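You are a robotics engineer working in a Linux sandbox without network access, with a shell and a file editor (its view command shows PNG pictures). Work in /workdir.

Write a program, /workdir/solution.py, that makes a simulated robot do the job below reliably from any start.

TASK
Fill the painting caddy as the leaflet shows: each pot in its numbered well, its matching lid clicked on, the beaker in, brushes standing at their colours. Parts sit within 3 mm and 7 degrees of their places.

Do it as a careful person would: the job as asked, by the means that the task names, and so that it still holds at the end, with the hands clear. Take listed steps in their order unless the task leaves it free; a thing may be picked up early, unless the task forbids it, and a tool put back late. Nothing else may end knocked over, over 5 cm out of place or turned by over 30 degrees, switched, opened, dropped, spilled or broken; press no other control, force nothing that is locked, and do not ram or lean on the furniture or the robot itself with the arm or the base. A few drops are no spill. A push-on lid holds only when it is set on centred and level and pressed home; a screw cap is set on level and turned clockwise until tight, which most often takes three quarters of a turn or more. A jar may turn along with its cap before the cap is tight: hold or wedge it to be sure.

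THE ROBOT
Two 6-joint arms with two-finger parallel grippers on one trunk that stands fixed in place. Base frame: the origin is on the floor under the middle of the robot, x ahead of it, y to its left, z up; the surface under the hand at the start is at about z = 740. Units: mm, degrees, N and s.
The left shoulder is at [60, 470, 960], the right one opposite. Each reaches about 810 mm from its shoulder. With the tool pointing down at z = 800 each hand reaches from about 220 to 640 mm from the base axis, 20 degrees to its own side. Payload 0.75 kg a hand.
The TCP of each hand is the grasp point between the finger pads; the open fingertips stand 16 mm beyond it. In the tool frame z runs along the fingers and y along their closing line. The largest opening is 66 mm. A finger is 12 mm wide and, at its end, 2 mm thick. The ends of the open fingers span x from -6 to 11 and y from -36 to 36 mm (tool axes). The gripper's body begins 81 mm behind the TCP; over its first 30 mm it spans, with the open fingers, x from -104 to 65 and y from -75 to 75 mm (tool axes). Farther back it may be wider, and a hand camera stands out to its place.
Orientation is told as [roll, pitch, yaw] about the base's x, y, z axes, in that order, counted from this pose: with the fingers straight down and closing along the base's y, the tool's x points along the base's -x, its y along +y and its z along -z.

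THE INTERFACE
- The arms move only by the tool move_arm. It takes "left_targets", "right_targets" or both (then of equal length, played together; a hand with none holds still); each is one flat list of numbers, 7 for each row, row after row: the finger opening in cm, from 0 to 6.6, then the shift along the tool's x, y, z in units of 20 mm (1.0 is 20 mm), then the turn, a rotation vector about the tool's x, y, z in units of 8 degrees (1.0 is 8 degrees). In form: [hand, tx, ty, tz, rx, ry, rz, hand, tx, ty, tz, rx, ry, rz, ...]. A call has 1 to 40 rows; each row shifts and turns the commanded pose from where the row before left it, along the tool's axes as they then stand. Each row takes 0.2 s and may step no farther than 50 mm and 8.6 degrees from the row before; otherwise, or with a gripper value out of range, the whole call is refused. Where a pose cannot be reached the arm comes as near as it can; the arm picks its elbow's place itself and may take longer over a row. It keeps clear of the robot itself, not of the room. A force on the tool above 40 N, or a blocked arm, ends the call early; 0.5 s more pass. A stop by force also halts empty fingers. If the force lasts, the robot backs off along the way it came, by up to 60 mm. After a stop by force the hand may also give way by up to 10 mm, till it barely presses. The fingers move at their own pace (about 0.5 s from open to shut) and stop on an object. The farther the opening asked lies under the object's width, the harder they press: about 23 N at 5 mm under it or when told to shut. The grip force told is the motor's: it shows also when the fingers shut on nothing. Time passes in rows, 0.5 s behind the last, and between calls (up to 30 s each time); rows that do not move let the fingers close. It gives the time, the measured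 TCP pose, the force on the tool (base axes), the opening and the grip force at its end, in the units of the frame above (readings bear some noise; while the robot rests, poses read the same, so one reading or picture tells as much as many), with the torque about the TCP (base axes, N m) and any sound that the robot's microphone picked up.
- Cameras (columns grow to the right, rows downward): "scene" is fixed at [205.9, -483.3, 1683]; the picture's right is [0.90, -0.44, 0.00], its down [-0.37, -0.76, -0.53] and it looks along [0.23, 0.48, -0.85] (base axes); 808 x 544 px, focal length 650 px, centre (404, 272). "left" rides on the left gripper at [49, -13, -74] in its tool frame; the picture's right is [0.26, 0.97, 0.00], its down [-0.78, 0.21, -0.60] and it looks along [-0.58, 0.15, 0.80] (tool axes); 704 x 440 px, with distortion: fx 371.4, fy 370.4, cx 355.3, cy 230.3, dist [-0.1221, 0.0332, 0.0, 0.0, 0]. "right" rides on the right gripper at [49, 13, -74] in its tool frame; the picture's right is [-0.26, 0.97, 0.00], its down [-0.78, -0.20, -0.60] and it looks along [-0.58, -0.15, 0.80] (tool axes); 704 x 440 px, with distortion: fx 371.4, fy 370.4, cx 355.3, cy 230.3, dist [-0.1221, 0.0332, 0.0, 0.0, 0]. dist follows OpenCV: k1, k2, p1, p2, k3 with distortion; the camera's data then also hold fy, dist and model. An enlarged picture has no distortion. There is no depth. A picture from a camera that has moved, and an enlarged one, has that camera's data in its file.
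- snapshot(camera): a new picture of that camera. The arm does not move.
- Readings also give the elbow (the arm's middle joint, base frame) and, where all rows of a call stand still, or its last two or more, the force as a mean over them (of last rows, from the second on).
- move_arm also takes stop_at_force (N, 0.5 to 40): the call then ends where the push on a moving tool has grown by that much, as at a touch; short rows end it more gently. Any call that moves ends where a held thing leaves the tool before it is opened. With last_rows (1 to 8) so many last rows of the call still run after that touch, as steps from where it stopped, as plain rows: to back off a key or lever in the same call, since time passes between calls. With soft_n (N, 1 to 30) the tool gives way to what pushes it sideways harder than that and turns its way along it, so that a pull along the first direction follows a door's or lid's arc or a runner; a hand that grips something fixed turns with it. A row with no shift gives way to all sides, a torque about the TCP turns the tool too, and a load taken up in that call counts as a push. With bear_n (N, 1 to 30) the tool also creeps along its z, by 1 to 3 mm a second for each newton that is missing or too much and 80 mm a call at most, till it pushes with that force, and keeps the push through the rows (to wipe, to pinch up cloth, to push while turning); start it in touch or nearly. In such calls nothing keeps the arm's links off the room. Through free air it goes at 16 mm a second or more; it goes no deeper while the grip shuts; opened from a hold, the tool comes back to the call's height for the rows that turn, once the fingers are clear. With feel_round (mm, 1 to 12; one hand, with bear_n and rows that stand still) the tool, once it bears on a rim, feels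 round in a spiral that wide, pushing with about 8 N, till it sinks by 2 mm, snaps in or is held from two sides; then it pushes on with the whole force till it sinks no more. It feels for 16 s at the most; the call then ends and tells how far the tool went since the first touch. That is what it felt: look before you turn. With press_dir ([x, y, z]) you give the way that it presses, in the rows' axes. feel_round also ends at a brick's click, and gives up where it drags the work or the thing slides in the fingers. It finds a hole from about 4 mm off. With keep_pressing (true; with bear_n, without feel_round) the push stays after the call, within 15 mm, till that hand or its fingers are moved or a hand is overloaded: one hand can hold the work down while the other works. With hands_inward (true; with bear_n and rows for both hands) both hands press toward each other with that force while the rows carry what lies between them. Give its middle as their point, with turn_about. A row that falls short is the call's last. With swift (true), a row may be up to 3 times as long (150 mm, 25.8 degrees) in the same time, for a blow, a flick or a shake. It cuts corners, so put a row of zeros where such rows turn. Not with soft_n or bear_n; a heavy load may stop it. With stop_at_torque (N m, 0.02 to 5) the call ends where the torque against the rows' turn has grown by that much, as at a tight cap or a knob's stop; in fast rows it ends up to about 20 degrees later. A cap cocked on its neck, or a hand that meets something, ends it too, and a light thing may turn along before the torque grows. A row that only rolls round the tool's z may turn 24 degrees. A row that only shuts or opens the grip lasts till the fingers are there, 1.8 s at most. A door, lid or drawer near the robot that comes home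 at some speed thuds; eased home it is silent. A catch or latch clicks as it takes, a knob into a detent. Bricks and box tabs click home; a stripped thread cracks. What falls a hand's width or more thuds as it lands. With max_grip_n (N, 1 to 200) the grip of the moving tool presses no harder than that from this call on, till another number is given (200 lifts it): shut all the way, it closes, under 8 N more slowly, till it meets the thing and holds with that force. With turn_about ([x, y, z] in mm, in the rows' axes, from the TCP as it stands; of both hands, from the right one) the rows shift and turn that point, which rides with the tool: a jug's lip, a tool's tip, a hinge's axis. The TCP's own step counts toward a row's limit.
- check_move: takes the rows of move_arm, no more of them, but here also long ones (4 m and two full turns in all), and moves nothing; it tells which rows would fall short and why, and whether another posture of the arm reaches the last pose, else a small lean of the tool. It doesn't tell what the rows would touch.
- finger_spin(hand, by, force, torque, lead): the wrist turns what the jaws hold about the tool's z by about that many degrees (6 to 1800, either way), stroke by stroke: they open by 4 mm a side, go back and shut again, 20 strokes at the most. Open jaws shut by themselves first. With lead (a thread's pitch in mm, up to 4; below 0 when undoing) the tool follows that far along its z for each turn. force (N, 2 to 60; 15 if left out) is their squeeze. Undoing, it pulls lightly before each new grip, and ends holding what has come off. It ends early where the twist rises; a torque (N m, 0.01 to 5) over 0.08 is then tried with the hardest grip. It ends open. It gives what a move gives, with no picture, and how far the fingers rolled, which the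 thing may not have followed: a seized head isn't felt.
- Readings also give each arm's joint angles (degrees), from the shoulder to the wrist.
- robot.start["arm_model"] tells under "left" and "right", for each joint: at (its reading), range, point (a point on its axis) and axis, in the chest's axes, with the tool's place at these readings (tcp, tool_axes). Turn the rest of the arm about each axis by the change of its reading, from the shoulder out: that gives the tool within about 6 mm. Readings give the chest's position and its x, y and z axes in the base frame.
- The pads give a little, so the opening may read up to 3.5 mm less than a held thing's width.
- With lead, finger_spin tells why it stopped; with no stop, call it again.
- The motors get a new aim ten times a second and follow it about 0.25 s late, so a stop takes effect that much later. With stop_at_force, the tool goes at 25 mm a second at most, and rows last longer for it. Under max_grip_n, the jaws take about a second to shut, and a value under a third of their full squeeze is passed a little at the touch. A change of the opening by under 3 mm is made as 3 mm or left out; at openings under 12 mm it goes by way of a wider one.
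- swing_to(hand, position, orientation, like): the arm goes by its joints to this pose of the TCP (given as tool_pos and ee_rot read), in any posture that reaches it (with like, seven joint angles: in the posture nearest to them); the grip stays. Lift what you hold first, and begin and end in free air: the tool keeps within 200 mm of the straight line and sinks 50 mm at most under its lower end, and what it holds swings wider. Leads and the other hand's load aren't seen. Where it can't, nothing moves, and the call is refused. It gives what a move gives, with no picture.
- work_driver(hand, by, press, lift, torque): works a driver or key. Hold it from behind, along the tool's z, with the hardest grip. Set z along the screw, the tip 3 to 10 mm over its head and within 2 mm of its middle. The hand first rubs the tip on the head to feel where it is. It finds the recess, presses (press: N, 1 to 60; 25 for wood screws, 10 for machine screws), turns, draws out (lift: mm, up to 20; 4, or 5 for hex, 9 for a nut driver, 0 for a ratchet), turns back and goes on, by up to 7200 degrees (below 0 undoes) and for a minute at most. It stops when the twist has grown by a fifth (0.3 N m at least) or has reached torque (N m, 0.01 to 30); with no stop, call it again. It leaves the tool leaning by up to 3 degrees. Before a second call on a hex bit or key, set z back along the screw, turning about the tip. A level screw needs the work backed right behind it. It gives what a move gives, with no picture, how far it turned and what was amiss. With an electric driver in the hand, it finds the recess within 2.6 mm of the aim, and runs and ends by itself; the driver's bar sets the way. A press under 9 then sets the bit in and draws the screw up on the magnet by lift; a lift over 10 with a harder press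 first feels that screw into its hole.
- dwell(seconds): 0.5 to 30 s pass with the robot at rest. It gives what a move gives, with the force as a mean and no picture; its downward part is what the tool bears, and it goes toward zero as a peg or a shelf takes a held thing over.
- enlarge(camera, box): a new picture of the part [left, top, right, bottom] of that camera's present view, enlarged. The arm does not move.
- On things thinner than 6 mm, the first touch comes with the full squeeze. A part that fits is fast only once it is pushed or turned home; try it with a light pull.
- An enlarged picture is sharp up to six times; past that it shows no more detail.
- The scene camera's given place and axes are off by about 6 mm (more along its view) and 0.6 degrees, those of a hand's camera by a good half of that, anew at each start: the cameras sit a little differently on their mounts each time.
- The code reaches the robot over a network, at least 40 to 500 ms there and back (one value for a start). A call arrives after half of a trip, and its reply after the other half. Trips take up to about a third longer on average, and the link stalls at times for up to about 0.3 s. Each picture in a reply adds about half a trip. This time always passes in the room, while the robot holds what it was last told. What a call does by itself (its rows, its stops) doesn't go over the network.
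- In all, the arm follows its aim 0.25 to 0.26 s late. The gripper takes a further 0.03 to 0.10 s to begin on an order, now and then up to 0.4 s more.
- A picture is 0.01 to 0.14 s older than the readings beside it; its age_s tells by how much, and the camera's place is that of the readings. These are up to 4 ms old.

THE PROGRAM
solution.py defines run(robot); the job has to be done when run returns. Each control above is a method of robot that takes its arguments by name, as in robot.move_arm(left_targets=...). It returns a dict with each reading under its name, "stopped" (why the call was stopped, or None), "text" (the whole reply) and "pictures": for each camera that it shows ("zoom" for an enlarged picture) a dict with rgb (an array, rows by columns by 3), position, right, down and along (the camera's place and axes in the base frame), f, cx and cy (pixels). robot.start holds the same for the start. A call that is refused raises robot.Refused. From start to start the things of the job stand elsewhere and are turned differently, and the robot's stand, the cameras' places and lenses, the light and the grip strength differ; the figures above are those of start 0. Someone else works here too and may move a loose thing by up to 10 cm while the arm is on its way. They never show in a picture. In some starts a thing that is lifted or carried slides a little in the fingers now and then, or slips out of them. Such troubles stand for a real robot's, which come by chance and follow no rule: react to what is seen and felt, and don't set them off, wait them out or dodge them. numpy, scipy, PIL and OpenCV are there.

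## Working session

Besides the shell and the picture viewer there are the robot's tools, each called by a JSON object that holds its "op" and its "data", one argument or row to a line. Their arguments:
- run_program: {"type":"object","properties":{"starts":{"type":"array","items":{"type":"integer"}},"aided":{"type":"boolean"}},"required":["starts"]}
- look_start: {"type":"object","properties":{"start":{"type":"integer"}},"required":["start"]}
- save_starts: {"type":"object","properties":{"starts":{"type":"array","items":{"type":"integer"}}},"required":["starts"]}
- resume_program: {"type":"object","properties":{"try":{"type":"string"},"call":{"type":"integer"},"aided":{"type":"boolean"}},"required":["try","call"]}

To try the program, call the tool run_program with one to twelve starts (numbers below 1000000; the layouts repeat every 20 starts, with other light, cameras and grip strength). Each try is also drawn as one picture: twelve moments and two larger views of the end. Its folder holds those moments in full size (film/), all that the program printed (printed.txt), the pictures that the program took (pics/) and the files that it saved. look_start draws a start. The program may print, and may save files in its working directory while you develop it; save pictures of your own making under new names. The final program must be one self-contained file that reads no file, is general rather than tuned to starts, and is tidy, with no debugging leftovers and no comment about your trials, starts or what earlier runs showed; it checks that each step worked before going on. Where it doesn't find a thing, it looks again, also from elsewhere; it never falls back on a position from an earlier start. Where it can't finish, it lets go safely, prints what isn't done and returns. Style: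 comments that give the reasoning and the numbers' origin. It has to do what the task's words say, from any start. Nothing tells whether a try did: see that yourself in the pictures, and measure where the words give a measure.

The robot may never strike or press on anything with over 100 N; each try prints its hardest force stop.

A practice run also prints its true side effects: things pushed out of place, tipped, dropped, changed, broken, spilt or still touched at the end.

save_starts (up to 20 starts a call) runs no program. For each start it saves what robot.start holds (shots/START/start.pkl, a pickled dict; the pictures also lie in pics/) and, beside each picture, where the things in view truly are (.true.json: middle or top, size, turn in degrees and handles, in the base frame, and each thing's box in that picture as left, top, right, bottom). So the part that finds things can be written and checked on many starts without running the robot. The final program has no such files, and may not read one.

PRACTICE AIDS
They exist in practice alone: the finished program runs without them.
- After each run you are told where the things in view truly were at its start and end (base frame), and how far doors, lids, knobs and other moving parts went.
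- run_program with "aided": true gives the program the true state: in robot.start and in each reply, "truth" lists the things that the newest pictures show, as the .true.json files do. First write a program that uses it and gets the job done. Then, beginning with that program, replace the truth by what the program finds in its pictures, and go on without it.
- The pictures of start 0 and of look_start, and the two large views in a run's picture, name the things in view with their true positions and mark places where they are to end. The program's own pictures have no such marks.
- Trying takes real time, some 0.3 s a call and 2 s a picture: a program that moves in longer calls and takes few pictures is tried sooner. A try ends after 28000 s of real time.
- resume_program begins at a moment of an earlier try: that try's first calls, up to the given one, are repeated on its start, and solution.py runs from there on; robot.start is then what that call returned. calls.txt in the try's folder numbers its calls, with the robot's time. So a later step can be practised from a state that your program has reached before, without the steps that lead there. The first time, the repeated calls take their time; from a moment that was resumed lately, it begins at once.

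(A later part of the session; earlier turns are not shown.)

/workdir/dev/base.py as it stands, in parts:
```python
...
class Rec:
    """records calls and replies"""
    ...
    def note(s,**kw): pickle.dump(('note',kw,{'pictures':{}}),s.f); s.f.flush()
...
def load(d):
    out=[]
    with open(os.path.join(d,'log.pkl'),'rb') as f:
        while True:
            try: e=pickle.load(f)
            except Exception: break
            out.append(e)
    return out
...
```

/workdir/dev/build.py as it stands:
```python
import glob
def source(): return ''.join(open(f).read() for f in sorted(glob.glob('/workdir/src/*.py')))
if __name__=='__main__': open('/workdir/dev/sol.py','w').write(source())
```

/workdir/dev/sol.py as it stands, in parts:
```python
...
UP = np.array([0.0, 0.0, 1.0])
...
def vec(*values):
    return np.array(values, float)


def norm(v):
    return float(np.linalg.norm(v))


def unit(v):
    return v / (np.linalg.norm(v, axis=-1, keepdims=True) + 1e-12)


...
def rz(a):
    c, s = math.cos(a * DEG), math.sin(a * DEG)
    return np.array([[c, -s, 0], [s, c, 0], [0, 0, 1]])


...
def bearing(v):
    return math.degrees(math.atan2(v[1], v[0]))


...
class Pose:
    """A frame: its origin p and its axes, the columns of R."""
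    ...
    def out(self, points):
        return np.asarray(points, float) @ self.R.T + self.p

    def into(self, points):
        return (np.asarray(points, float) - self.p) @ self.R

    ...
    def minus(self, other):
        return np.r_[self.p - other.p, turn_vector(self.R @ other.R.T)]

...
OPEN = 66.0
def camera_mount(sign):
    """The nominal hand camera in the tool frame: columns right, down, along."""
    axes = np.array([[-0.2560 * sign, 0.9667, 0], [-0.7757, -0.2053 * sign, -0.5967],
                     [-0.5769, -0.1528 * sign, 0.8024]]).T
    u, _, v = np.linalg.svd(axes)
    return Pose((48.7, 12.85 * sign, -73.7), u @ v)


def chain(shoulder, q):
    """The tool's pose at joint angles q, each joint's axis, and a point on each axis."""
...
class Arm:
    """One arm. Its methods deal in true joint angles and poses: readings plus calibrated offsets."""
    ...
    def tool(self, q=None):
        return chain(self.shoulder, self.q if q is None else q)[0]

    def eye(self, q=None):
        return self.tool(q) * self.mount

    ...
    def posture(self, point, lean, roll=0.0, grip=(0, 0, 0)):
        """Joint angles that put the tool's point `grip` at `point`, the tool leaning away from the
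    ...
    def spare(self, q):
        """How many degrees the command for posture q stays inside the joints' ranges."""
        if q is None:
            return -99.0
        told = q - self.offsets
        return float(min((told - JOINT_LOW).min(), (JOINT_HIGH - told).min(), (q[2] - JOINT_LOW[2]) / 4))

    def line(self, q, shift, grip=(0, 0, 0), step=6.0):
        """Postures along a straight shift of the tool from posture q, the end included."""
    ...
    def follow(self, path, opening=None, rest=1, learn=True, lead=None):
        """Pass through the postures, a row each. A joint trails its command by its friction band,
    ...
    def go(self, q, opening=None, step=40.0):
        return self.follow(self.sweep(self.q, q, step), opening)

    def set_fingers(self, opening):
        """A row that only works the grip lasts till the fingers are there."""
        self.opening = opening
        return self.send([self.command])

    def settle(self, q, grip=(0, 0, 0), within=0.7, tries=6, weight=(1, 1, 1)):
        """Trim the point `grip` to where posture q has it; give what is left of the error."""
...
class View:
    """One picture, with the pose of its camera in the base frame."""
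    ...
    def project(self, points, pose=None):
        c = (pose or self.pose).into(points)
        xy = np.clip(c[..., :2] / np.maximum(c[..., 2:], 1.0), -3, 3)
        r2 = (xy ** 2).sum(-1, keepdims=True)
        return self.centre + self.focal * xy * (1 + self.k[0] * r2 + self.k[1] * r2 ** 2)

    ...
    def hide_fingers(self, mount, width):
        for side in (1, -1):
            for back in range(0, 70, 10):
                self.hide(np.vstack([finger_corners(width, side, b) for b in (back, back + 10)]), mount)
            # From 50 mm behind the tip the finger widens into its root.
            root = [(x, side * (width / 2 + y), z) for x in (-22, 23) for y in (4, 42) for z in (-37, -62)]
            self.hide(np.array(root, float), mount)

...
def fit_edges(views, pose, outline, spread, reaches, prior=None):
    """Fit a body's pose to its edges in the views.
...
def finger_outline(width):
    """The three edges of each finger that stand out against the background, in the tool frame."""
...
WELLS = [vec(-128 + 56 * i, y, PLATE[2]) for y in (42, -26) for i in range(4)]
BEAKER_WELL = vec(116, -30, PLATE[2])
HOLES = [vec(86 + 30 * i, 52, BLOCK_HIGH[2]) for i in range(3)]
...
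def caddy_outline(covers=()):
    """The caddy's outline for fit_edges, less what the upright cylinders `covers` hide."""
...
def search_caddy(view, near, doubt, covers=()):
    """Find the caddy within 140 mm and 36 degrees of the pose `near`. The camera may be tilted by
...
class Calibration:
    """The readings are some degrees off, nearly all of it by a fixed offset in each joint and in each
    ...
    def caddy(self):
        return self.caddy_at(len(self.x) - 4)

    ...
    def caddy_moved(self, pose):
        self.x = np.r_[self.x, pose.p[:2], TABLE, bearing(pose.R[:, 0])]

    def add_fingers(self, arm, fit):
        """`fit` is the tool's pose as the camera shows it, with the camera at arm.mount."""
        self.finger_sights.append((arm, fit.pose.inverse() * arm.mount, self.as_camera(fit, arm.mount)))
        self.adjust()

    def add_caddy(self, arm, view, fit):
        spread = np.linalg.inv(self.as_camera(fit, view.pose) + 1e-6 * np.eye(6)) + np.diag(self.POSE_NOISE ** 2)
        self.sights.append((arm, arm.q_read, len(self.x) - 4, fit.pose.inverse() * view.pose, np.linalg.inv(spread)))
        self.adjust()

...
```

View /workdir/tmp/a.png

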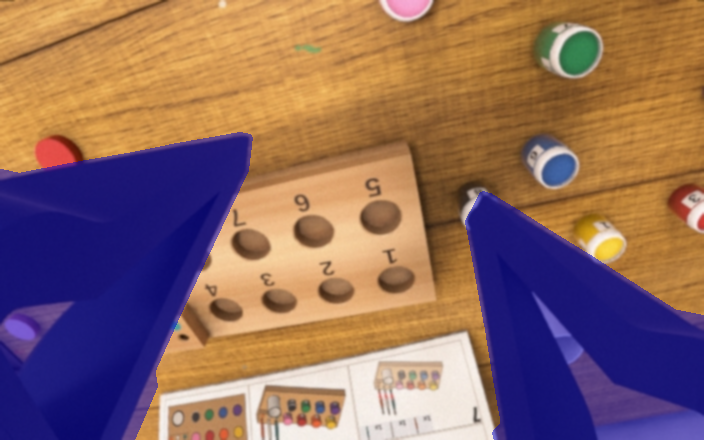

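View /workdir/start0/pics/000_scene.png

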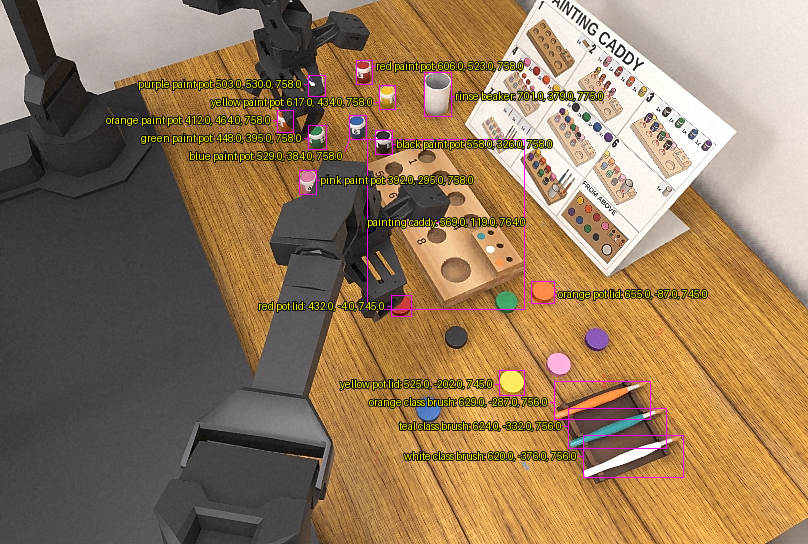

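```bash
cd /workdir; cat dev/e1.py dev/e2.py; ls runs/005_start2 runs/005_start2/pics | head -80; python3 -c "
import json
t=json.load(open('shots/0/pics/000_scene.true.json')) if __import__('os').path.exists('shots/0/pics/000_scene.true.json') else None
print(json.dumps(t)[:3500])"; ls shots/0 shots/0/pics
```

```text
from base import *
def run(robot):
    robot=Rec(robot)
    T={t['name']:t for t in robot.start['truth']['things']} if isinstance(robot.start['truth'],dict) else {t['name']:t for t in robot.start['truth']}
    c=np.array(T['painting caddy']['centre'])
    L=Arm(robot,'left'); R=Arm(robot,'right')
    L.swing([330,400,1000],tool(0,0)); print(L.pos(),L.r['left_ee_rot'])
    R.swing([330,-400,1000],tool(0,0)); print(R.pos(),R.r['right_ee_rot'])
    robot.snapshot(camera='scene')
    def px(p):
        s=robot.start['pictures']['scene']; d=np.array(p)-s['position']; z=d@s['along']
        return s['cx']+s['f']*(d@s['right'])/z, s['cy']+s['f']*(d@s['down'])/z
    def zoom(p,w):
        u,v=px(p); robot.enlarge(camera='scene',box=[int(max(0,u-w)),int(max(0,v-w*.67)),int(min(808,u+w)),int(min(544,v+w*.67))])
    zoom(c,130)
    for A in (L,R):
        sg=1 if A is L else -1
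        for (dist,z,lean,roll,dh) in [(150,950,0,0,0),(120,860,0,0,0),(100,860,10,0,25),(160,900,-10,0,-20),(200,900,20,0,0),(90,840,30,0,0),(70,830,45,0,0),(70,900,45,180,0),(60,950,45,180,0),(100,950,45,90,0),(150,950,0,0,0)]:
            tgt=c+[0,60*sg if A is L else -100,0]
            h=heading(A.side,tgt); u=Rz(h)@[1,0,0]
            if A is R: dist+=20
            p=tgt-u*dist; p[2]=z
            if roll==180:
                if abs(tov(A.R.T@tool(h,lean,0))[2])<45: A.go(p,tool(h,lean,90*sg))
            A.go(p,tool(h+dh,lean,roll*sg),hold=2); A.snap()
            print(A.side,np.round(A.pos()-A.p,1),np.round(tov(A.rot()@A.R.T),1),A.r[A.side+'_joint angles'],A.r[A.side+'_wrist_force'])
            if A is L and lean==45: zoom(A.pos()-A.R[:,2]*60,100)
        A.go([330,400*sg,1000],tool(0,0))
from base import *; from kin import *
def run(robot):
    robot=Rec(robot); rng=np.random.default_rng(1)
    A={s:Arm(robot,s) for s in('left','right')}; K={s:Kin(robot.start,s) for s in A}
    A['left'].swing([330,400,1000],tool(0,0)); A['right'].swing([330,-400,1000],tool(0,0))
    Q={s:K[s].ik(A[s].p,A[s].R,qs(A['right'].r,s)) for s in A}
    def goq(q,step=40,hold=1,grip=None):
        rows={}
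        for s in A:
            Q[s]=q[s]; p,R=K[s].fk(q[s]); rows[s]=A[s].rows(p,R,step,8,grip,hold)
        n=max(map(len,rows.values()))
        for s in A: rows[s]+=[A[s].grip/10,0,0,0,0,0,0]*((n-len(rows[s]))//7)
        r=robot.move_arm(left_targets=rows['left'],right_targets=rows['right']); robot.note(q={s:Q[s].copy() for s in A})
    for g in (66,50,36,20,0,66):
        goq(Q,hold=5,grip=g); robot.snapshot(camera='left'); robot.snapshot(camera='right')
    for (d,z,lean) in ((380,900,0),(520,900,10),(660,900,40),(600,900,80),(450,880,30)):
        q0={}
        for s in A:
            h=10 if s=='left' else -10
            q0[s]=K[s].ik(SH[s]*[1,1,0]+Rz(h)@[d,0,z],tool(h,lean),Q[s])
        goq(q0); goq(q0,hold=4)
        for a in list(np.arange(.4,2.5,.4))+list(np.arange(2,-2.5,-.4))+[-1.2,-.8,-.4,0]:
            goq({s:q0[s]+a*np.array([1,-1,1,1,-1,1]) for s in A})
        for k in range(8):
            goq({s:q0[s]+rng.uniform(-3,3,6) for s in A},step=40 if k%2 else 8)
runs/005_start2:
calls.txt
film
film.png
log.pkl
pics
printed.txt
solution.py

runs/005_start2/pics:
000_left.json
000_left.png
000_right.json
000_right.png
000_scene.json
000_scene.png
005_left.json
005_left.png
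006_right.json
006_right.png
008_left.json
008_left.png
009_right.json
009_right.png
012_left.json
012_left.png
013_right.json
013_right.png
015_left.json
015_left.png
016_right.json
016_right.png
019_left.json
019_left.png
020_right.json
020_right.png
022_left.json
022_left.png
023_right.json
023_right.png
{"time_s": 0.0, "things": [{"name": "painting caddy", "centre": [569.0, 119.0, 764.0], "size": [320.0, 150.0, 48.0], "yaw": -90.0, "tilt": 0, "foot_top_z": [740.0, 788.0], "box": [367, 139, 524, 309]}, {"name": "yellow paint pot", "centre": [617.0, 434.0, 758.0], "size": [32.0, 32.0, 36.0], "yaw": -98.0, "tilt": 0, "foot_top_z": [740.0, 776.0], "box": [379, 85, 395, 109]}, {"name": "orange paint pot", "centre": [412.0, 464.0, 758.0], "size": [32.0, 32.0, 36.0], "yaw": -72.0, "tilt": 0, "foot_top_z": [740.0, 776.0], "box": [277, 110, 293, 132]}, {"name": "red paint pot", "centre": [606.0, 523.0, 758.0], "size": [32.0, 32.0, 36.0], "yaw": -56.0, "tilt": 0, "foot_top_z": [740.0, 776.0], "box": [356, 60, 372, 84]}, {"name": "pink paint pot", "centre": [392.0, 295.0, 758.0], "size": [32.0, 32.0, 36.0], "yaw": -135.0, "tilt": 0, "foot_top_z": [740.0, 776.0], "box": [299, 170, 316, 194]}, {"name": "purple paint pot", "centre": [503.0, 530.0, 758.0], "size": [32.0, 32.0, 36.0], "yaw": -95.0, "tilt": 0, "foot_top_z": [740.0, 776.0], "box": [308, 75, 325, 96]}, {"name": "blue paint pot", "centre": [529.0, 384.0, 758.0], "size": [32.0, 32.0, 36.0], "yaw": -33.0, "tilt": 0, "foot_top_z": [740.0, 776.0], "box": [349, 115, 366, 139]}, {"name": "green paint pot", "centre": [448.0, 395.0, 758.0], "size": [32.0, 32.0, 36.0], "yaw": -84.0, "tilt": 0, "foot_top_z": [740.0, 776.0], "box": [308, 125, 326, 149]}, {"name": "black paint pot", "centre": [558.0, 326.0, 758.0], "size": [32.0, 32.0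, 36.0], "yaw": -92.0, "tilt": 0, "foot_top_z": [740.0, 776.0], "box": [375, 130, 392, 154]}, {"name": "rinse beaker", "centre": [701.0, 379.0, 775.0], "size": [52.0, 52.0, 70.0], "yaw": -99.0, "tilt": 0, "foot_top_z": [740.0, 810.0], "box": [424, 72, 451, 116]}, {"name": "teal class brush", "centre": [624.0, -332.0, 756.0], "size": [13.0, 13.0, 160.0], "yaw": -96.0, "tilt": 90, "foot_top_z": [749.0, 764.0], "box": [568, 408, 666, 448]}, {"name": "white class brush", "centre": [620.0, -376.0, 756.0], "size": [13.0, 13.0, 160.0], "yaw": -96.0, "tilt": 90, "foot_top_z": [749.0, 764.0], "box": [583, 435, 683, 477]}, {"name": "orange class brush", "centre": [629.0, -287.0, 756.0], "size": [13.0, 13.0, 160.0], "yaw": -96.0, "tilt": 90, "foot_top_z": [749.0, 764.0], "box": [554, 381, 650, 419]}, {"name": "yellow pot lid", "centre": [525.0, -202.0, 745.0], "size": [36.0, 36.0, 11.0], "yaw": -80.0, "tilt": 0, "foot_top_z": [740.0, 751.0], "box": [499, 370, 524, 395]}, {"name": "orange pot lid", "centre": [655.0, -87.0, 745.0], "size": [36.0, 36.0, 11.0], "yaw": -73.0, "tilt": 0, "foot_top_z": [740.0, 751.0], "box": [531, 281, 554, 303]}, {"name": "red pot lid", "centre": [432.0, -4.0, 745.0], "size": [36.0, 36.0, 11.0], "yaw": -113.0, "tilt": 0, "foot_top_z": [740.0, 751.0], "box": [391, 295, 411, 316]}]}
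shots/0:
pics
start.pkl

shots/0/pics:
000_left.json
000_left.png
000_left.true.json
000_right.json
000_right.png
000_right.true.json
000_scene.json
000_scene.png
000_scene.true.json
```

```bash
cd /workdir/dev; python3 build.py; cat > e3.py <<'EOF'
from sol import *
import base,time
np.set_printoptions(precision=2,suppress=True,linewidth=200)
def run(robot):
    robot=base.Rec(robot); F=open('log.txt','w')
    def log(*a): print(*a,file=F,flush=True)
    arms=[Arm(robot,'left'),Arm(robot,'right')]; C=Calibration(arms)
    def park(a): a.go(a.posture(vec(330,-420*a.sign,1000),0),OPEN)
    for a in arms:
        park(a); log('park',a.tool().p)
    have=False
    for a in arms:
        p=robot.start['pictures'][a.side]
        f=fit_edges([View(p,a.mount)],Pose(),finger_outline(a.width),(4,4,4,.2,.2,.2),(40,30,20,10,5,3)); C.add_fingers(a,f); log('fingers',f.agree,f.visible)
        first=True
        for lean,roll,dist in ((5,0,380),(30,0,260),(-5,0,260),(10,0,300),(35,-70,330),(40,70,300),(45,160,330),(20,0,200)):
            near=C.caddy if have else Pose((575,50,740),rz(-92))
            tgt=near.out((40*a.sign,0,30))
            for ln in range(lean,70,3):
                q=a.posture(tgt,ln,roll*a.sign,a.mount.out(unit(vec(0,-.25,1))*dist))
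                if a.spare(q)>3 and a.tool(q).p[2]>850: break
            else: log('skip',lean,roll,dist); continue
            st=a.go(q); log(a.side,ln,roll,dist,'stop',st,'q',q,'dq',a.q-q,'dp',a.tool().minus(a.tool(q)),a.tool().p)
            p=robot.snapshot(camera=a.side)['pictures'][a.side]
            log('   moved since',np.array(p['position'])-(chain(a.shoulder,a.q_read)[0]*camera_mount(a.sign)).p)
            v=View(p,a.eye()); v.hide_fingers(a.mount,a.width)
            if first:
                f=search_caddy(v,near,4)
                if not have: C.caddy_moved(f.pose); have=True
                first=False
            else:
                f=fit_edges([v],C.caddy,caddy_outline(),(10,10,10,3,3,3),(14,10,6,4,3,2))
                if f.share<.7: f=search_caddy(v,C.caddy,4); log('   searched')
            log('   fit',f.agree,f.visible,f.pose.minus(C.caddy))
            if f.share>.6: C.add_caddy(a,v,f)
        log(C.x)
        # settle tests
        for pt,lean in (((470,-250*a.sign,860),10),((600,-250*a.sign,850),30),((560,-10*a.sign,850),45),((400,-400*a.sign,850),0)):
            q=a.posture(vec(*pt),lean); 
            if a.spare(q)<1: log('far',pt); continue
            a.go(q); log('go',pt,a.tool().minus(a.tool(q)))
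            for k in range(4):
                e=a.settle(q,within=0.3,tries=1); log('   ',e, a.tool().minus(a.tool(q))[3:])
            path=a.line(q,(0,0,-20),step=5); a.follow(path); log(' down',a.tool().minus(a.tool(path[-1])))
            path=a.line(path[-1],(0,0,-5),step=2.5); a.follow(path); log(' down',a.tool().minus(a.tool(path[-1])))
            a.follow(a.line(a.q,(0,0,50),step=25))
        park(a)
    # drag
    a=arms[1]; grip=vec(4,0,16); w=C.caddy.out(BEAKER_WELL)
    for lean in range(10,60,2):
        q=a.posture(w-12*UP,lean,0,grip)
        if a.spare(q)>3 and a.spare(a.posture(w+40*UP,lean,0,grip))>1: break
    log('drag lean',lean,w)
    up=a.posture(w+40*UP,lean,0,grip); a.go(a.posture(w+vec(-60,-40,100),lean,0,grip),10); a.go(up); a.settle(up,grip); robot.snapshot(camera='right')
    path=a.line(up,(0,0,-52),grip); a.follow(path); log(a.tool().out(grip),a.force); robot.snapshot(camera='right')
    q=path[-1]; d=unit((a.shoulder-w)*(1,1,0))
    for k in range(8):
        path=a.line(q,d*14,grip,step=3.5); q=path[-1]; st=a.follow(path,learn=False); log('pull',st,a.tool().out(grip),a.tool().minus(a.tool(q))[:3],a.force)
        if st: break
    robot.snapshot(camera='right')
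    a.follow(a.line(a.q,-d*6+UP*5,grip)); a.follow(a.line(a.q,UP*80,grip,step=20)); park(a); robot.snapshot(camera='scene')
EOF
cat > ../solution.py <<'EOF'
import sys; sys.path.insert(0,'/workdir/dev')
from e3 import run
EOF
```

```text
(no output)
```

{"op": "run_program", "data": {
  "starts": [0,1]
}}

```text
start 0: the program ran to its end; ended at 199 s after 120 calls; force stops 0; side effects: none; picture: runs/006_start0/film.png
truly, at the start (base frame, mm): painting caddy middle [569.0, 119.0, 764.0], turned -90.0 degrees; yellow paint pot middle [617.0, 434.0, 758.0], turned -98.0 degrees; orange paint pot middle [412.0, 464.0, 758.0], turned -72.0 degrees; red paint pot middle [606.0, 523.0, 758.0], turned -56.0 degrees; pink paint pot middle [392.0, 295.0, 758.0], turned -135.0 degrees; purple paint pot middle [503.0, 530.0, 758.0], turned -95.0 degrees; blue paint pot middle [529.0, 384.0, 758.0], turned -33.0 degrees; green paint pot middle [448.0, 395.0, 758.0], turned -84.0 degrees; black paint pot middle [558.0, 326.0, 758.0], turned -92.0 degrees; rinse beaker middle [701.0, 379.0, 775.0], turned -99.0 degrees; teal class brush middle [624.0, -332.0, 756.0], turned -96.0 degrees; white class brush middle [620.0, -376.0, 756.0], turned -96.0 degrees; orange class brush middle [629.0, -287.0, 756.0], turned -96.0 degrees; yellow pot lid middle [525.0, -202.0, 745.0], turned -80.0 degrees; orange pot lid middle [655.0, -87.0, 745.0], turned -73.0 degrees; red pot lid middle [432.0, -4.0, 745.0], turned -113.0 degrees
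truly, at the end (base frame, mm): painting caddy middle [558.0, 106.0, 764.0], turned -92.0 degrees; yellow paint pot middle [617.0, 434.0, 758.0], turned -98.0 degrees; orange paint pot middle [412.0, 464.0, 758.0], turned -72.0 degrees; red paint pot middle [606.0, 523.0, 758.0], turned -56.0 degrees; pink paint pot middle [392.0, 295.0, 758.0], turned -135.0 degrees; purple paint pot middle [503.0, 530.0, 758.0], turned -95.0 degrees; blue paint pot middle [529.0, 384.0, 758.0], turned -33.0 degrees; green paint pot middle [448.0, 395.0, 758.0], turned -84.0 degrees; black paint pot middle [558.0, 326.0, 758.0], turned -92.0 degrees; rinse beaker middle [701.0, 379.0, 775.0], turned -99.0 degrees; teal class brush middle [624.0, -332.0, 756.0], turned -96.0 degrees; white class brush middle [620.0, -376.0, 756.0], turned -96.0 degrees; orange class brush middle [629.0, -287.0, 756.0], turned -96.0 degrees; yellow pot lid middle [525.0, -202.0, 745.0], turned -80.0 degrees; orange pot lid middle [655.0, -87.0, 745.0], turned -73.0 degrees; red pot lid middle [432.0, -4.0, 745.0], turned -113.0 degrees

start 1: the program ran to its end; ended at 186 s after 123 calls; force stops 0; side effects: none; picture: runs/006_start1/film.png
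truly, at the start (base frame, mm): painting caddy middle [587.0, 88.0, 764.0], turned -86.0 degrees; yellow paint pot middle [554.0, 396.0, 758.0], turned -89.0 degrees; orange paint pot middle [365.0, 422.0, 758.0], turned -115.0 degrees; red paint pot middle [458.0, 456.0, 758.0], turned -52.0 degrees; pink paint pot middle [381.0, 273.0, 758.0], turned -144.0 degrees; purple paint pot middle [599.0, 535.0, 758.0], turned -114.0 degrees; blue paint pot middle [588.0, 468.0, 758.0], turned -71.0 degrees; green paint pot middle [460.0, 366.0, 758.0], turned -136.0 degrees; black paint pot middle [508.0, 296.0, 758.0], turned -63.0 degrees; rinse beaker middle [618.0, 315.0, 775.0], turned -103.0 degrees; teal class brush middle [655.0, -314.0, 756.0], turned -120.0 degrees; white class brush middle [633.0, -352.0, 756.0], turned -120.0 degrees; orange class brush middle [678.0, -275.0, 756.0], turned -120.0 degrees; yellow pot lid middle [527.0, -227.0, 745.0], turned -91.0 degrees; orange pot lid middle [666.0, -120.0, 745.0], turned -81.0 degrees; red pot lid middle [443.0, -59.0, 745.0], turned -115.0 degrees
truly, at the end (base frame, mm): painting caddy middle [579.0, 80.0, 764.0], turned -88.0 degrees; yellow paint pot middle [554.0, 396.0, 758.0], turned -89.0 degrees; orange paint pot middle [365.0, 422.0, 758.0], turned -115.0 degrees; red paint pot middle [458.0, 456.0, 758.0], turned -52.0 degrees; pink paint pot middle [381.0, 273.0, 758.0], turned -144.0 degrees; purple paint pot middle [599.0, 535.0, 758.0], turned -114.0 degrees; blue paint pot middle [588.0, 468.0, 758.0], turned -71.0 degrees; green paint pot middle [460.0, 366.0, 758.0], turned -136.0 degrees; black paint pot middle [508.0, 296.0, 758.0], turned -63.0 degrees; rinse beaker middle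 [618.0, 315.0, 775.0], turned -103.0 degrees; teal class brush middle [655.0, -314.0, 756.0], turned -120.0 degrees; white class brush middle [633.0, -352.0, 756.0], turned -120.0 degrees; orange class brush middle [678.0, -275.0, 756.0], turned -120.0 degrees; yellow pot lid middle [527.0, -227.0, 745.0], turned -91.0 degrees; orange pot lid middle [666.0, -120.0, 745.0], turned -81.0 degrees; red pot lid middle [443.0, -59.0, 745.0], turned -115.0 degrees
```

```bash
cd /workdir; cat runs/006_start0/log.txt; tail -12 runs/006_start1/log.txt
```

```text
park [329.02 420.18 997.1 ]
park [ 330.33 -419.09  997.7 ]
fingers 60 60
left 5 0 380 stop None q [-38.24  33.74  44.54   0.    96.72   0.  ] dq [-0.04  0.43 -0.9  -0.36  0.62  0.09] dp [-0.5  -1.59  0.75 -0.18  0.33 -0.2 ] [ 473.92  141.78 1038.91]
   moved since [-0.29 -0.39  0.4 ]
   fit 525 525 [ 0.    0.    2.54  0.12 -1.19 -0.  ]
left 30 0 260 stop None q [-33.11  13.6  111.63   0.    24.78   0.  ] dq [-0.04 -0.08  0.08  0.54 -0.3  -0.41] dp [ 0.67  0.12  0.68  0.04 -0.38 -0.  ] [457.51 211.34 892.19]
   moved since [-0.53 -0.09  0.14]
   fit 422 423 [-0.49  2.59  0.32  0.33 -0.29  0.17]
left -2 0 260 stop None q [-32.87  47.75  38.44   0.    95.81   0.  ] dq [ 0.07  0.32 -0.64 -0.1   0.68  0.03] dp [-0.26  0.49  0.24  0.11  0.36  0.03] [525.68 169.35 937.86]
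   moved since [-0.39 -0.31  0.6 ]
   fit 379 382 [-0.    0.27 -0.73  0.16 -0.17  0.14]
left 10 0 300 stop None q [-33.3   22.39  78.83   0.    68.78   0.  ] dq [ 0.13  0.02  0.08  0.   -0.09  0.1 ] dp [ 0.6   1.   -0.61  0.02 -0.    0.04] [477.41 197.2  958.9 ]
   moved since [-0.84 -0.45  0.24]
   fit 419 419 [-0.03  0.18  0.28  0.05  0.14  0.  ]
left 35 -70 330 stop None q [-26.05  -0.47 122.85   0.    22.62  70.  ] dq [-0.11 -0.02 -0.13  0.38  0.15 -0.41] dp [ 0.12 -0.44  0.64  0.08 -0.03  0.02] [442.33 282.75 936.86]
   moved since [-0.88 -0.37  0.3 ]
   fit 512 523 [ 1.33  1.16  0.22  0.17 -0.21  0.07]
left 40 70 300 stop None q [-37.97   4.82 122.24   0.    12.94 -70.  ] dq [-0.04 -0.07  0.19 -0.33 -0.49  0.23] dp [-0.15 -0.62  0.44 -0.31 -0.22 -0.02] [416.78 190.81 920.55]
   moved since [-0.36 -0.32  0.32]
   fit 400 401 [ 0.37  0.04  0.32  0.08 -0.16  0.12]
left 45 160 330 stop None q [ -32.86    2.    114.02    0.     18.98 -160.  ] dq [ 0.04 -0.16  0.27 -0.2  -0.15  0.4 ] dp [-0.79  0.63 -0.29  0.07 -0.08 -0.15] [463.46 209.56 984.61]
   moved since [-0.78 -0.07  0.28]
   fit 445 445 [ 0.92 -0.25  0.63 -0.02 -0.13  0.08]
left 20 0 200 stop None q [-32.33  29.12  88.51   0.    42.37   0.  ] dq [ 0.08 -0.15  0.1   0.33  0.16 -0.15] dp [ 0.1   1.69  0.67  0.26 -0.04  0.07] [510.06 186.94 866.77]
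   moved since [-0.49 -0.25  0.27]
   fit 353 355 [ 0.07  0.31 -0.   -0.   -0.02  0.09]
[ -0.    -0.12   0.19  -0.79   1.22  -1.15   3.37  -2.95   0.18   0.12  -0.35  -0.22   0.     0.     0.     0.     0.     0.     0.     0.     0.     0.     0.     0.   562.33 116.62 740.04 -90.16]
go (470, 250, 860) [-0.76 -0.47 -0.88  0.15  0.3  -0.1 ]
    [0.27 0.4  0.57] [-0.11  0.26 -0.03]
    [-0.43 -0.19 -0.52] [-0.2   0.16  0.09]
    [ 0.18 -0.39  0.07] [-0.19  0.27  0.05]
    [0.08 0.09 0.28] [-0.19  0.2  -0.03]
 down [ 0.18 -0.97  0.62 -0.27 -0.15  0.04]
 down [ 0.2   0.13  0.64 -0.22 -0.02  0.21]
go (600, 250, 850) [-1.13  0.13  0.04 -0.24  0.07  0.15]
    [-0.27 -0.21 -0.23] [-0.3  -0.05  0.12]
    [-0.19 -1.6   1.19] [ 0.19 -0.25  0.23]
    [0.91 0.61 0.58] [ 0.09 -0.06  0.12]
    [ 0.13  2.25 -1.32] [-0.29 -0.16 -0.02]
 down [ 0.81 -0.15  0.27  0.17  0.01 -0.08]
 down [-0.08  0.15  0.17  0.02  0.02 -0.15]
go (560, 10, 850) [ 0.06 -0.36 -0.72  0.17 -0.19  0.08]
    [-0.08  0.47  0.62] [ 0.12 -0.24  0.07]
    [0.13 0.38 0.53] [ 0.15 -0.2   0.07]
    [ 1.27  1.05 -0.49] [-0.11  0.13 -0.05]
    [-1.93  0.26 -2.67] [-0.21 -0.31  0.05]
 down [ 0.6   0.84  0.01 -0.01  0.14  0.27]
 down [-0.81 -0.05 -2.58  0.1   0.12 -0.14]
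go (400, 400, 850) [ 0.7  -0.35  0.49 -0.09 -0.14 -0.29]
    [ 1.31 -0.63  0.5 ] [-0.04  0.05 -0.21]
    [ 0.11 -0.52 -0.62] [ 0.04  0.17 -0.19]
    [ 0.01 -0.32 -0.32] [-0.    0.25 -0.11]
    [-0.18 -0.13  0.36] [-0.    0.28 -0.12]
 down [ 0.59  0.19 -0.17  0.24  0.04 -0.15]
 down [ 0.6   0.12  0.84  0.2  -0.02 -0.08]
fingers 60 60
right 14 0 380 stop None q [49.01 40.37 37.19  0.   88.45  0.  ] dq [ 0.18 -0.26  0.55  0.11 -0.03 -0.11] dp [-2.57  0.35 -0.59 -0.14  0.23  0.3 ] [ 438.71  -30.88 1020.01]
   moved since [-0.08 -0.49 -0.05]
   fit 471 482 [-2.36 14.81  7.81  4.02  2.44 -2.13]
right 30 0 260 stop None q [48.09 36.75 72.44  0.   40.82  0.  ] dq [-0.06 -0.11  0.08 -0.21 -0.19  0.16] dp [ 1.06 -0.55  0.97  0.08 -0.23 -0.13] [469.02 -16.04 893.95]
   moved since [-0.42 -0.61 -0.22]
   fit 417 423 [-2.84  3.58 -0.99  0.17  0.35  0.57]
right 19 0 260 stop None q [48.17 52.78 35.12  0.   73.11  0.  ] dq [ 0.04  0.24 -0.51 -0.37  0.3   0.16] dp [ 0.86 -0.2   0.28 -0.23 -0.22 -0.12] [487.72   6.64 916.2 ]
   moved since [-0.27 -0.29 -0.44]
   fit 417 422 [-0.03  0.53  0.15  0.12 -0.01  0.08]
right 16 0 300 stop None q [48.5  51.33 30.23  0.   82.44  0.  ] dq [-0.01 -0.61  0.43 -0.   -0.69  0.1 ] dp [ 0.94  0.84  4.67  0.67 -0.56 -0.11] [474.11  -2.17 957.31]
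   moved since [-0.12 -0.57 -0.11]
   fit 446 448 [ 0.22  0.24  0.06  0.07 -0.01  0.05]
right 35 -70 330 stop None q [ 42.39  23.73  87.3    0.    33.97 -70.  ] dq [-0.13  0.14 -0.01  0.51  0.01 -0.61] dp [ 0.17 -0.25 -1.36 -0.    0.19  0.19] [481.33 -85.86 937.92]
   moved since [-0.33 -0.82 -0.45]
   fit 530 535 [-0.71  1.38 -0.05  0.21  0.24  0.14]
right 40 70 300 stop None q [52.38 28.52 84.57  0.   26.91 70.  ] dq [-0.11  0.12 -0.19  0.63  0.12 -1.05] dp [ 0.41  0.3  -0.21 -0.1  -0.04  0.45] [426.85   5.76 924.08]
   moved since [-0.15 -0.81 -0.12]
   fit 459 460 [-1.72  1.99  0.2   0.29  0.16  0.22]
right 45 160 330 stop None q [ 48.1   28.56  73.45   0.    32.99 160.  ] dq [-0.04 -0.24 -0.02 -0.1   0.42 -0.04] dp [-0.29 -1.24  1.69 -0.21  0.02  0.01] [480.97  -1.78 992.89]
   moved since [ 0.05 -0.95  0.16]
   fit 446 453 [-1.01  0.88  0.47 -0.09  0.1   0.06]
right 23 0 200 stop None q [47.63 63.33 25.    0.   68.67  0.  ] dq [ 0.02 -0.33  0.84  0.12 -0.33  0.31] dp [-1.11 -0.35 -1.29  0.02  0.31 -0.26] [512.39  26.79 864.66]
   moved since [-0.14 -0.62 -0.16]
   fit 365 374 [-0.1   0.45 -0.23  0.01 -0.05  0.16]
[  0.08   0.02   0.02  -0.74   1.25  -1.38   3.39  -2.98   0.21   0.11  -0.38  -0.24   1.29   0.25  -0.05  -3.79   0.78  -2.26  -3.43   4.79   4.82   0.46   0.4   -0.04 563.76 117.24 739.9  -89.84]
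go (470, -250, 860) [-0.13 -0.8  -0.74 -0.17  0.06  0.24]
    [-0.4  -0.15 -1.07] [-0.07 -0.34  0.15]
    [ 0.96 -0.81  0.07] [ 0.05 -0.05  0.49]
    [0.6  0.3  1.01] [-0.25  0.06  0.32]
    [-1.67 -0.41 -0.25] [ 0.05 -0.43  0.15]
 down [ 0.18 -0.3   0.35  0.    0.09 -0.2 ]
 down [-0.23 -0.48 -0.93  0.01  0.04 -0.12]
go (600, -250, 850) [ 0.94 -1.56  0.94 -0.29 -0.05  0.02]
    [-1.2  -0.14  0.06] [ 0.14 -0.14  0.2 ]
    [ 0.19 -1.38  1.02] [-0.04  0.    0.38]
    [ 0.88 -0.77  0.  ] [-0.06 -0.34  0.45]
    [ 0.63  0.79 -0.21] [-0.21 -0.19  0.33]
 down [ 0.63 -0.49  0.73 -0.07 -0.25 -0.06]
 down [ 0.66 -0.08 -0.06 -0.09 -0.2  -0.03]
go (560, -10, 850) [-0.35  1.58  0.82 -0.07 -0.    0.14]
    [-0.65 -0.73 -0.91] [-0.02 -0.07  0.09]
    [-0.    0.14  1.08] [-0.07 -0.06  0.05]
    [-0.03  0.32  0.88] [-0.07 -0.08  0.05]
    [-0.22  0.31 -0.22] [-0.   -0.11  0.01]
 down [ 0.82 -0.37  1.9   0.05 -0.28  0.2 ]
 down [ 0.91 -0.96 -0.26  0.03  0.19 -0.36]
go (400, -400, 850) [-0.05 -0.11 -0.13  0.16  0.15 -0.07]
    [0.05 0.11 0.13] [ 0.16  0.15 -0.07]
    [0.05 0.11 0.13] [ 0.16  0.15 -0.07]
    [0.05 0.11 0.13] [ 0.16  0.15 -0.07]
    [0.05 0.11 0.13] [ 0.16  0.15 -0.07]
 down [ 0.81 -0.21 -0.88  0.    0.06  0.08]
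 down [ 0.18 -0.3  -0.38 -0.    0.1   0.1 ]
drag lean 22 [534.09   1.16 769.9 ]
[533.97   0.5  757.61] [-7.6 -6.6  6.2]
pull None [526.14  -5.63 759.68] [1.92 2.85 1.74] [15.  15.9 -5.4]
pull None [517.71 -12.73 764.62] [3.22 5.53 6.66] [14.6 15.  -3.9]
pull None [509.21 -20.57 769.28] [ 4.5   7.4  11.28] [14.2 13.5 -1.3]
pull None [500.18 -31.31 771.99] [ 5.39  6.59 13.99] [9.3 9.6 2.4]
pull None [490.94 -41.54 772.06] [ 6.08  6.21 14.06] [9.8 8.5 1.7]
pull None [481.84 -51.5  771.85] [ 6.9   6.12 13.85] [7.7 9.5 2.2]
pull None [464.61 -66.93 757.38] [ 0.09  0.91 -0.53] [ 8.9  7.9 -3.4]
pull None [454.59 -78.08 756.18] [-0.03 -0.3  -1.72] [ 8.7  7.5 -5. ]
 down [ 1.13  1.02  0.56  0.24 -0.15 -0.23]
 down [ 0.33  0.2   1.22  0.04 -0.2   0.06]
drag lean 24 [570.4  -35.62 770.01]
[569.75 -35.72 758.68] [-8.8 -8.3  4.4]
pull None [563.11 -42.27 760.76] [3.18 2.32 2.7 ] [15.6 13.9 -4.6]
pull None [553.63 -47.71 765.97] [4.23 5.79 7.88] [14.5 12.8 -2.9]
pull None [543.95 -54.24 771.24] [ 5.09  8.11 13.1 ] [12.5 13.  -1.9]
pull None [534.07 -67.26 772.8 ] [ 5.86  4.37 14.69] [9.2 8.  1.1]
pull None [523.86 -76.54 772.56] [ 6.34  4.09 14.44] [8.4 7.9 0.9]
pull None [512.29 -87.37 767.43] [5.53 2.41 9.33] [7.3 5.4 0.9]
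pull None [497.28 -99.24 758.29] [ 1.5  -0.13  0.28] [ 8.7  7.8 -4. ]
pull None [ 486.69 -108.48  757.75] [ 1.53 -0.25 -0.27] [ 8.8  6.5 -4.3]
```

```bash
cd /workdir/dev; cat > a6.py <<'EOF'
from sol import *
import json,glob
np.set_printoptions(precision=0,suppress=True,linewidth=220)
LS,RS=vec(60,470,0),vec(60,-470,0)
def D(p,s): return norm((p-s)[:2])
def TT(i):
    T={}
    for f in glob.glob(f'../shots/{i}/pics/*.true.json'):
        for t in json.load(open(f))['things']: T[t['name']]=t
    return T
if __name__=='__main__':
  for i in range(20):
    T=TT(i); c=T['painting caddy']; P=Pose((*c['centre'][:2],740),rz(c['yaw']))
    w=[D(P.out(x),LS) for x in WELLS]
    br=[T.get(n+' class brush') for n in('teal','white','orange')]
    pots=[D(np.array(t['centre']),LS) for n,t in T.items() if 'paint pot' in n]
    b=T.get('rinse beaker')
    print(i,P.p[:2],c['yaw'],'wells',np.array(w)[[1,2,3,7]],'bw',round(D(P.out(BEAKER_WELL),LS)),round(D(P.out(BEAKER_WELL),RS)),'holesR',np.array([D(P.out(h),RS) for h in HOLES]),'L',np.array([D(P.out(h),LS) for h in HOLES]),'pot',round(max(pots)),'bk',b and round(D(np.array(b['centre']),LS)),'br',np.array([D(np.array(t['centre']),RS) for t in br if t]),np.array([t['yaw']+90-bearing(np.array(t['centre'])-RS) for t in br if t]))
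EOF
python3 a6.py
```

```text
0 [569. 119.] -90.0 wells [618. 645. 676. 621.] bw 669 673 holesR [753. 734. 715.] L [711. 730. 749.] pot 558 bk 647 br [581. 568. 598.] [-20. -16. -24.]
1 [587.  88.] -86.0 wells [642. 674. 709. 658.] bw 711 670 holesR [754. 737. 721.] L [747. 767. 788.] pot 543 bk 579 br [615. 585. 648.] [-45. -42. -48.]
2 [563. 107.] -107.0 wells [642. 656. 673. 610.] bw 641 648 holesR [713. 687. 662.] L [700. 713. 727.] pot 582 bk 705 br [454. 434. 479.] [-30. -25. -35.]
3 [615. 108.] -85.0 wells [656. 687. 720. 669.] bw 719 706 holesR [790. 774. 758.] L [757. 777. 798.] pot 572 bk 602 br [471. 477. 470.] [ 5. 10. -0.]
4 [570.  86.] -96.0 wells [643. 667. 695. 638.] bw 682 645 holesR [722. 701. 680.] L [729. 746. 764.] pot 522 bk 610 br [536. 540. 537.] [ 2.  7. -3.]
5 [549.  92.] -99.0 wells [626. 648. 674. 616.] bw 658 632 holesR [705. 682. 660.] L [707. 723. 741.] pot 519 bk 583 br [597. 568. 628.] [-42. -38. -45.]
6 [607. 103.] -100.0 wells [673. 691. 714. 653.] bw 688 680 holesR [755. 732. 710.] L [743. 758. 774.] pot 575 bk 729 br [637. 631. 645.] [ -9.  -5. -13.]
7 [524.  14.] -89.0 wells [634. 670. 709. 663.] bw 720 570 holesR [653. 636. 619.] L [749. 771. 794.] pot 685 bk 593 br [402. 394. 414.] [-13.  -6. -19.]
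8 [588. 108.] -96.0 wells [648. 670. 696. 638.] bw 679 673 holesR [750. 729. 708.] L [729. 745. 762.] pot 574 bk 658 br [592. 600. 586.] [ 9. 13.  5.]
9 [575. 106.] -114.0 wells [662. 669. 680. 615.] bw 635 653 holesR [711. 683. 656.] L [702. 712. 722.] pot 575 bk 641 br [443. 426. 465.] [-26. -21. -31.]
10 [628.  90.] -91.0 wells [685. 711. 740. 685.] bw 730 696 holesR [779. 760. 743.] L [775. 793. 812.] pot 558 bk 726 br [524. 492. 558.] [-48. -45. -51.]
11 [605. 101.] -70.0 wells [629. 671. 715. 677.] bw 740 717 holesR [804. 795. 786.] L [758. 783. 808.] pot 620 bk 601 br [399. 363. 437.] [-56. -52. -59.]
12 [559.  91.] -98.0 wells [634. 656. 683. 625.] bw 667 639 holesR [714. 691. 670.] L [716. 733. 750.] pot 568 bk 655 br [434. 431. 441.] [ -7.  -1. -13.]
13 [527. -16.] -90.0 wells [656. 693. 732. 686.] bw 744 552 holesR [636. 619. 604.] L [772. 795. 818.] pot 595 bk 680 br [515. 501. 533.] [-22. -17. -26.]
14 [598. 105.] -100.0 wells [664. 683. 705. 645.] bw 681 675 holesR [749. 727. 704.] L [735. 750. 766.] pot 586 bk 557 br [493. 484. 506.] [-14.  -9. -19.]
15 [554. 104.] -83.0 wells [601. 636. 673. 625.] bw 681 660 holesR [744. 728. 712.] L [712. 734. 756.] pot 576 bk 580 br [552. 532. 576.] [-30. -26. -34.]
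16 [569.  96.] -103.0 wells [647. 665. 686. 625.] bw 661 646 holesR [716. 692. 669.] L [716. 730. 746.] pot 560 bk 718 br [549. 537. 565.] [-18. -14. -23.]
17 [577.  86.] -87.0 wells [636. 667. 702. 651.] bw 703 660 holesR [743. 726. 709.] L [740. 760. 781.] pot 539 bk 710 br [520. 508. 535.] [-17. -12. -21.]
18 [556.  84.] -86.0 wells [617. 650. 686. 638.] bw 692 644 holesR [728. 710. 694.] L [725. 746. 768.] pot 553 bk 616 br [500. 505. 500.] [ 3.  8. -2.]
19 [626. 100.] -80.0 wells [663. 697. 734. 686.] bw 741 716 holesR [802. 789. 776.] L [773. 795. 817.] pot 523 bk 620 br [432. 422. 447.] [-16. -10. -21.]
```

```bash
cd /workdir/dev; cat > xp.py <<'EOF'
"""shared bits of the experiments"""
from sol import *
import base,time
np.set_printoptions(precision=2,suppress=True,linewidth=200)
class X:
    def __init__(s,robot):
        s.robot=robot=base.Rec(robot); s.F=open('log.txt','w')
        s.arms=[Arm(robot,'left'),Arm(robot,'right')]; s.L,s.R=s.arms; s.C=Calibration(s.arms); s.T={}; s.take(robot.start)
    def take(s,r):
        t=r.get('truth') or []; t=t['things'] if isinstance(t,dict) else t
        s.T.update({x['name']:x for x in t})
    def log(s,*a): print(*a,file=s.F,flush=True)
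    def park(s,a): a.go(a.posture(vec(330,-420*a.sign,1000),0))
    def look(s,a,tag='',zoom=None):
        r=s.robot.snapshot(camera=a.side); s.take(r); v=View(r['pictures'][a.side],a.eye()); v.hide_fingers(a.mount,a.width)
        s.robot.note(tag=tag,side=a.side,eye=a.eye(),mount=a.mount,width=a.width,caddy=s.C.caddy if len(s.C.x)>24 else None)
        if zoom is not None:
            u=np.clip(v.project(zoom),(100,70),(604,370)); s.robot.enlarge(camera=a.side,box=[int(u[0]-100),int(u[1]-70),int(u[0]+100),int(u[1]+70)])
            s.robot.note(tag=tag+'z',side=a.side,eye=a.eye(),mount=a.mount,width=a.width,caddy=s.C.caddy)
        return v
    def true(s,name):
        c=s.T['painting caddy']; P=Pose((*c['centre'][:2],740),rz(c['yaw']))
        return s.C.caddy.out(P.into(np.array(s.T[name]['centre'])))
    def calibrate(s):
        C=s.C; have=False
        for a in s.arms: s.park(a)
        for a in s.arms:
            f=fit_edges([View(s.robot.start['pictures'][a.side],a.mount)],Pose(),finger_outline(a.width),(4,4,4,.2,.2,.2),(40,30,20,10,5,3)); C.add_fingers(a,f); s.log('fingers',f.agree,f.visible)
            first=True
            for lean,roll,dist in ((5,0,380),(-5,0,260),(35,-70,330),(45,140,330),(30,0,230)):
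                near=C.caddy if have else Pose((575,50,740),rz(-92))
                tgt=near.out((40*a.sign,0,30))
                for ln in range(lean,70,3):
                    q=a.posture(tgt,ln,roll*a.sign,a.mount.out(unit(vec(0,-.25,1))*dist))
                    if a.spare(q)>3 and a.tool(q).p[2]>850: break
                else: continue
                a.go(q); v=s.look(a,'cal')
                if first:
                    f=search_caddy(v,near,4)
                    if not have: C.caddy_moved(f.pose); have=True
                    first=False
                else:
                    f=fit_edges([v],C.caddy,caddy_outline(),(10,10,10,3,3,3),(14,10,6,4,3,2))
                    if f.share<.7: f=search_caddy(v,C.caddy,4); s.log('   searched')
                s.log('   fit',f.agree,f.visible,f.pose.minus(C.caddy))
                if f.share>.6: C.add_caddy(a,v,f)
            s.park(a)
        s.log(C.x)
EOF
cat > e4.py <<'EOF'
from xp import *
G=vec(4,0,10)
def run(robot):
    x=X(robot); x.calibrate(); a=x.L; log=x.log; C=x.C
    def over(q,opening=None):
        up=a.line(a.q,UP*max(1,880-a.tool().p[2]),step=25); a.follow(up); a.go(q,opening)
    def pick(p,lean,op,tag):
        q=a.posture(p,lean,0,G); z=a.tool(q).axis
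        over(a.posture(p+90*UP-50*z,lean,0,G),op); h=a.posture(p-55*z,lean,0,G); a.go(h); x.look(a,tag+'hover',p)
        a.follow(a.line(h,45*z,G,step=12)); a.follow(a.line(a.q,p-a.tool().out(G),G,step=4)); log(tag,'at',a.settle(q,G,within=1)); x.look(a,tag+'open')
        a.set_fingers(0); log('width',a.width,a.tool().out(G)-p); x.look(a,tag+'shut',p)
        held=a.tool().into(p)
        a.follow(a.line(a.q,UP*60,G,step=10)); x.look(a,tag+'up',a.tool().out(G)); log('width',a.width)
        return held
    def put(p,lean,g,depth,tag):
        h=a.posture(p+25*UP,lean,0,g); a.go(a.posture(p+45*UP,lean,0,g),step=25); a.go(h); v=x.look(a,tag+'above',p)
        h=a.posture(p+3*UP,lean,0,g); a.follow(a.line(a.q,p+3*UP-a.tool().out(g),g)); log(tag,a.settle(h,g,within=.6)); x.look(a,tag+'near',p)
        q=h
        for k in range(depth):
            path=a.line(q,-4*UP,g,step=2); q=path[-1]; st=a.follow(path,learn=False); log('  ',st,a.tool().out(g)-p,a.tool().minus(a.tool(q)),a.force,a.width,a.heard); 
            if st: break
        x.look(a,tag+'in',p)
        a.follow(a.line(a.q,0.1*UP,g),learn=False); a.set_fingers(46); x.look(a,tag+'free')
        a.follow(a.line(a.q,-55*a.tool().axis,G,step=12)); x.look(a,tag+'after',p)
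    lean=32
    p=x.true('yellow paint pot'); p[2]=767
    g=pick(p,lean,52,'pot')
    put(C.caddy.out(WELLS[0])+27*UP,lean,g,8,'potput')
    x.look(a); over(a.posture(vec(400,100,900),10)); x.look(a); log(x.T['yellow paint pot'])
    p=x.true('red pot lid'); p[2]=746.5
    g=pick(p,lean,54,'lid')
    a.follow(a.line(a.q,UP*30,G,step=10))
    put(C.caddy.out(WELLS[0])+(16+6.5)*UP,lean,g,10,'lidput')
    over(a.posture(vec(400,100,900),10)); x.look(a); log(x.T['red pot lid'])
    b=x.true('rinse beaker'); b[2]=800; q=a.posture(b-70*unit(vec(.5,0,-.8)),35,0,G); over(q,66); x.look(a,'beaker',b)
    x.park(a); a=x.R; b=x.true('teal class brush')
    a.go(a.posture(b+vec(-110,0,130),5,0,G)); x.look(a,'brush',b)
    a.go(a.posture(b+vec(-60,0,70),5,0,G)); x.look(a,'brush',b)
    a.go(a.posture(b+vec(-60,0,150),36,100,G)); x.look(a,'brush',b)
EOF
sed -i 's/e3/e4/' ../solution.py
```

```text
(no output)
```

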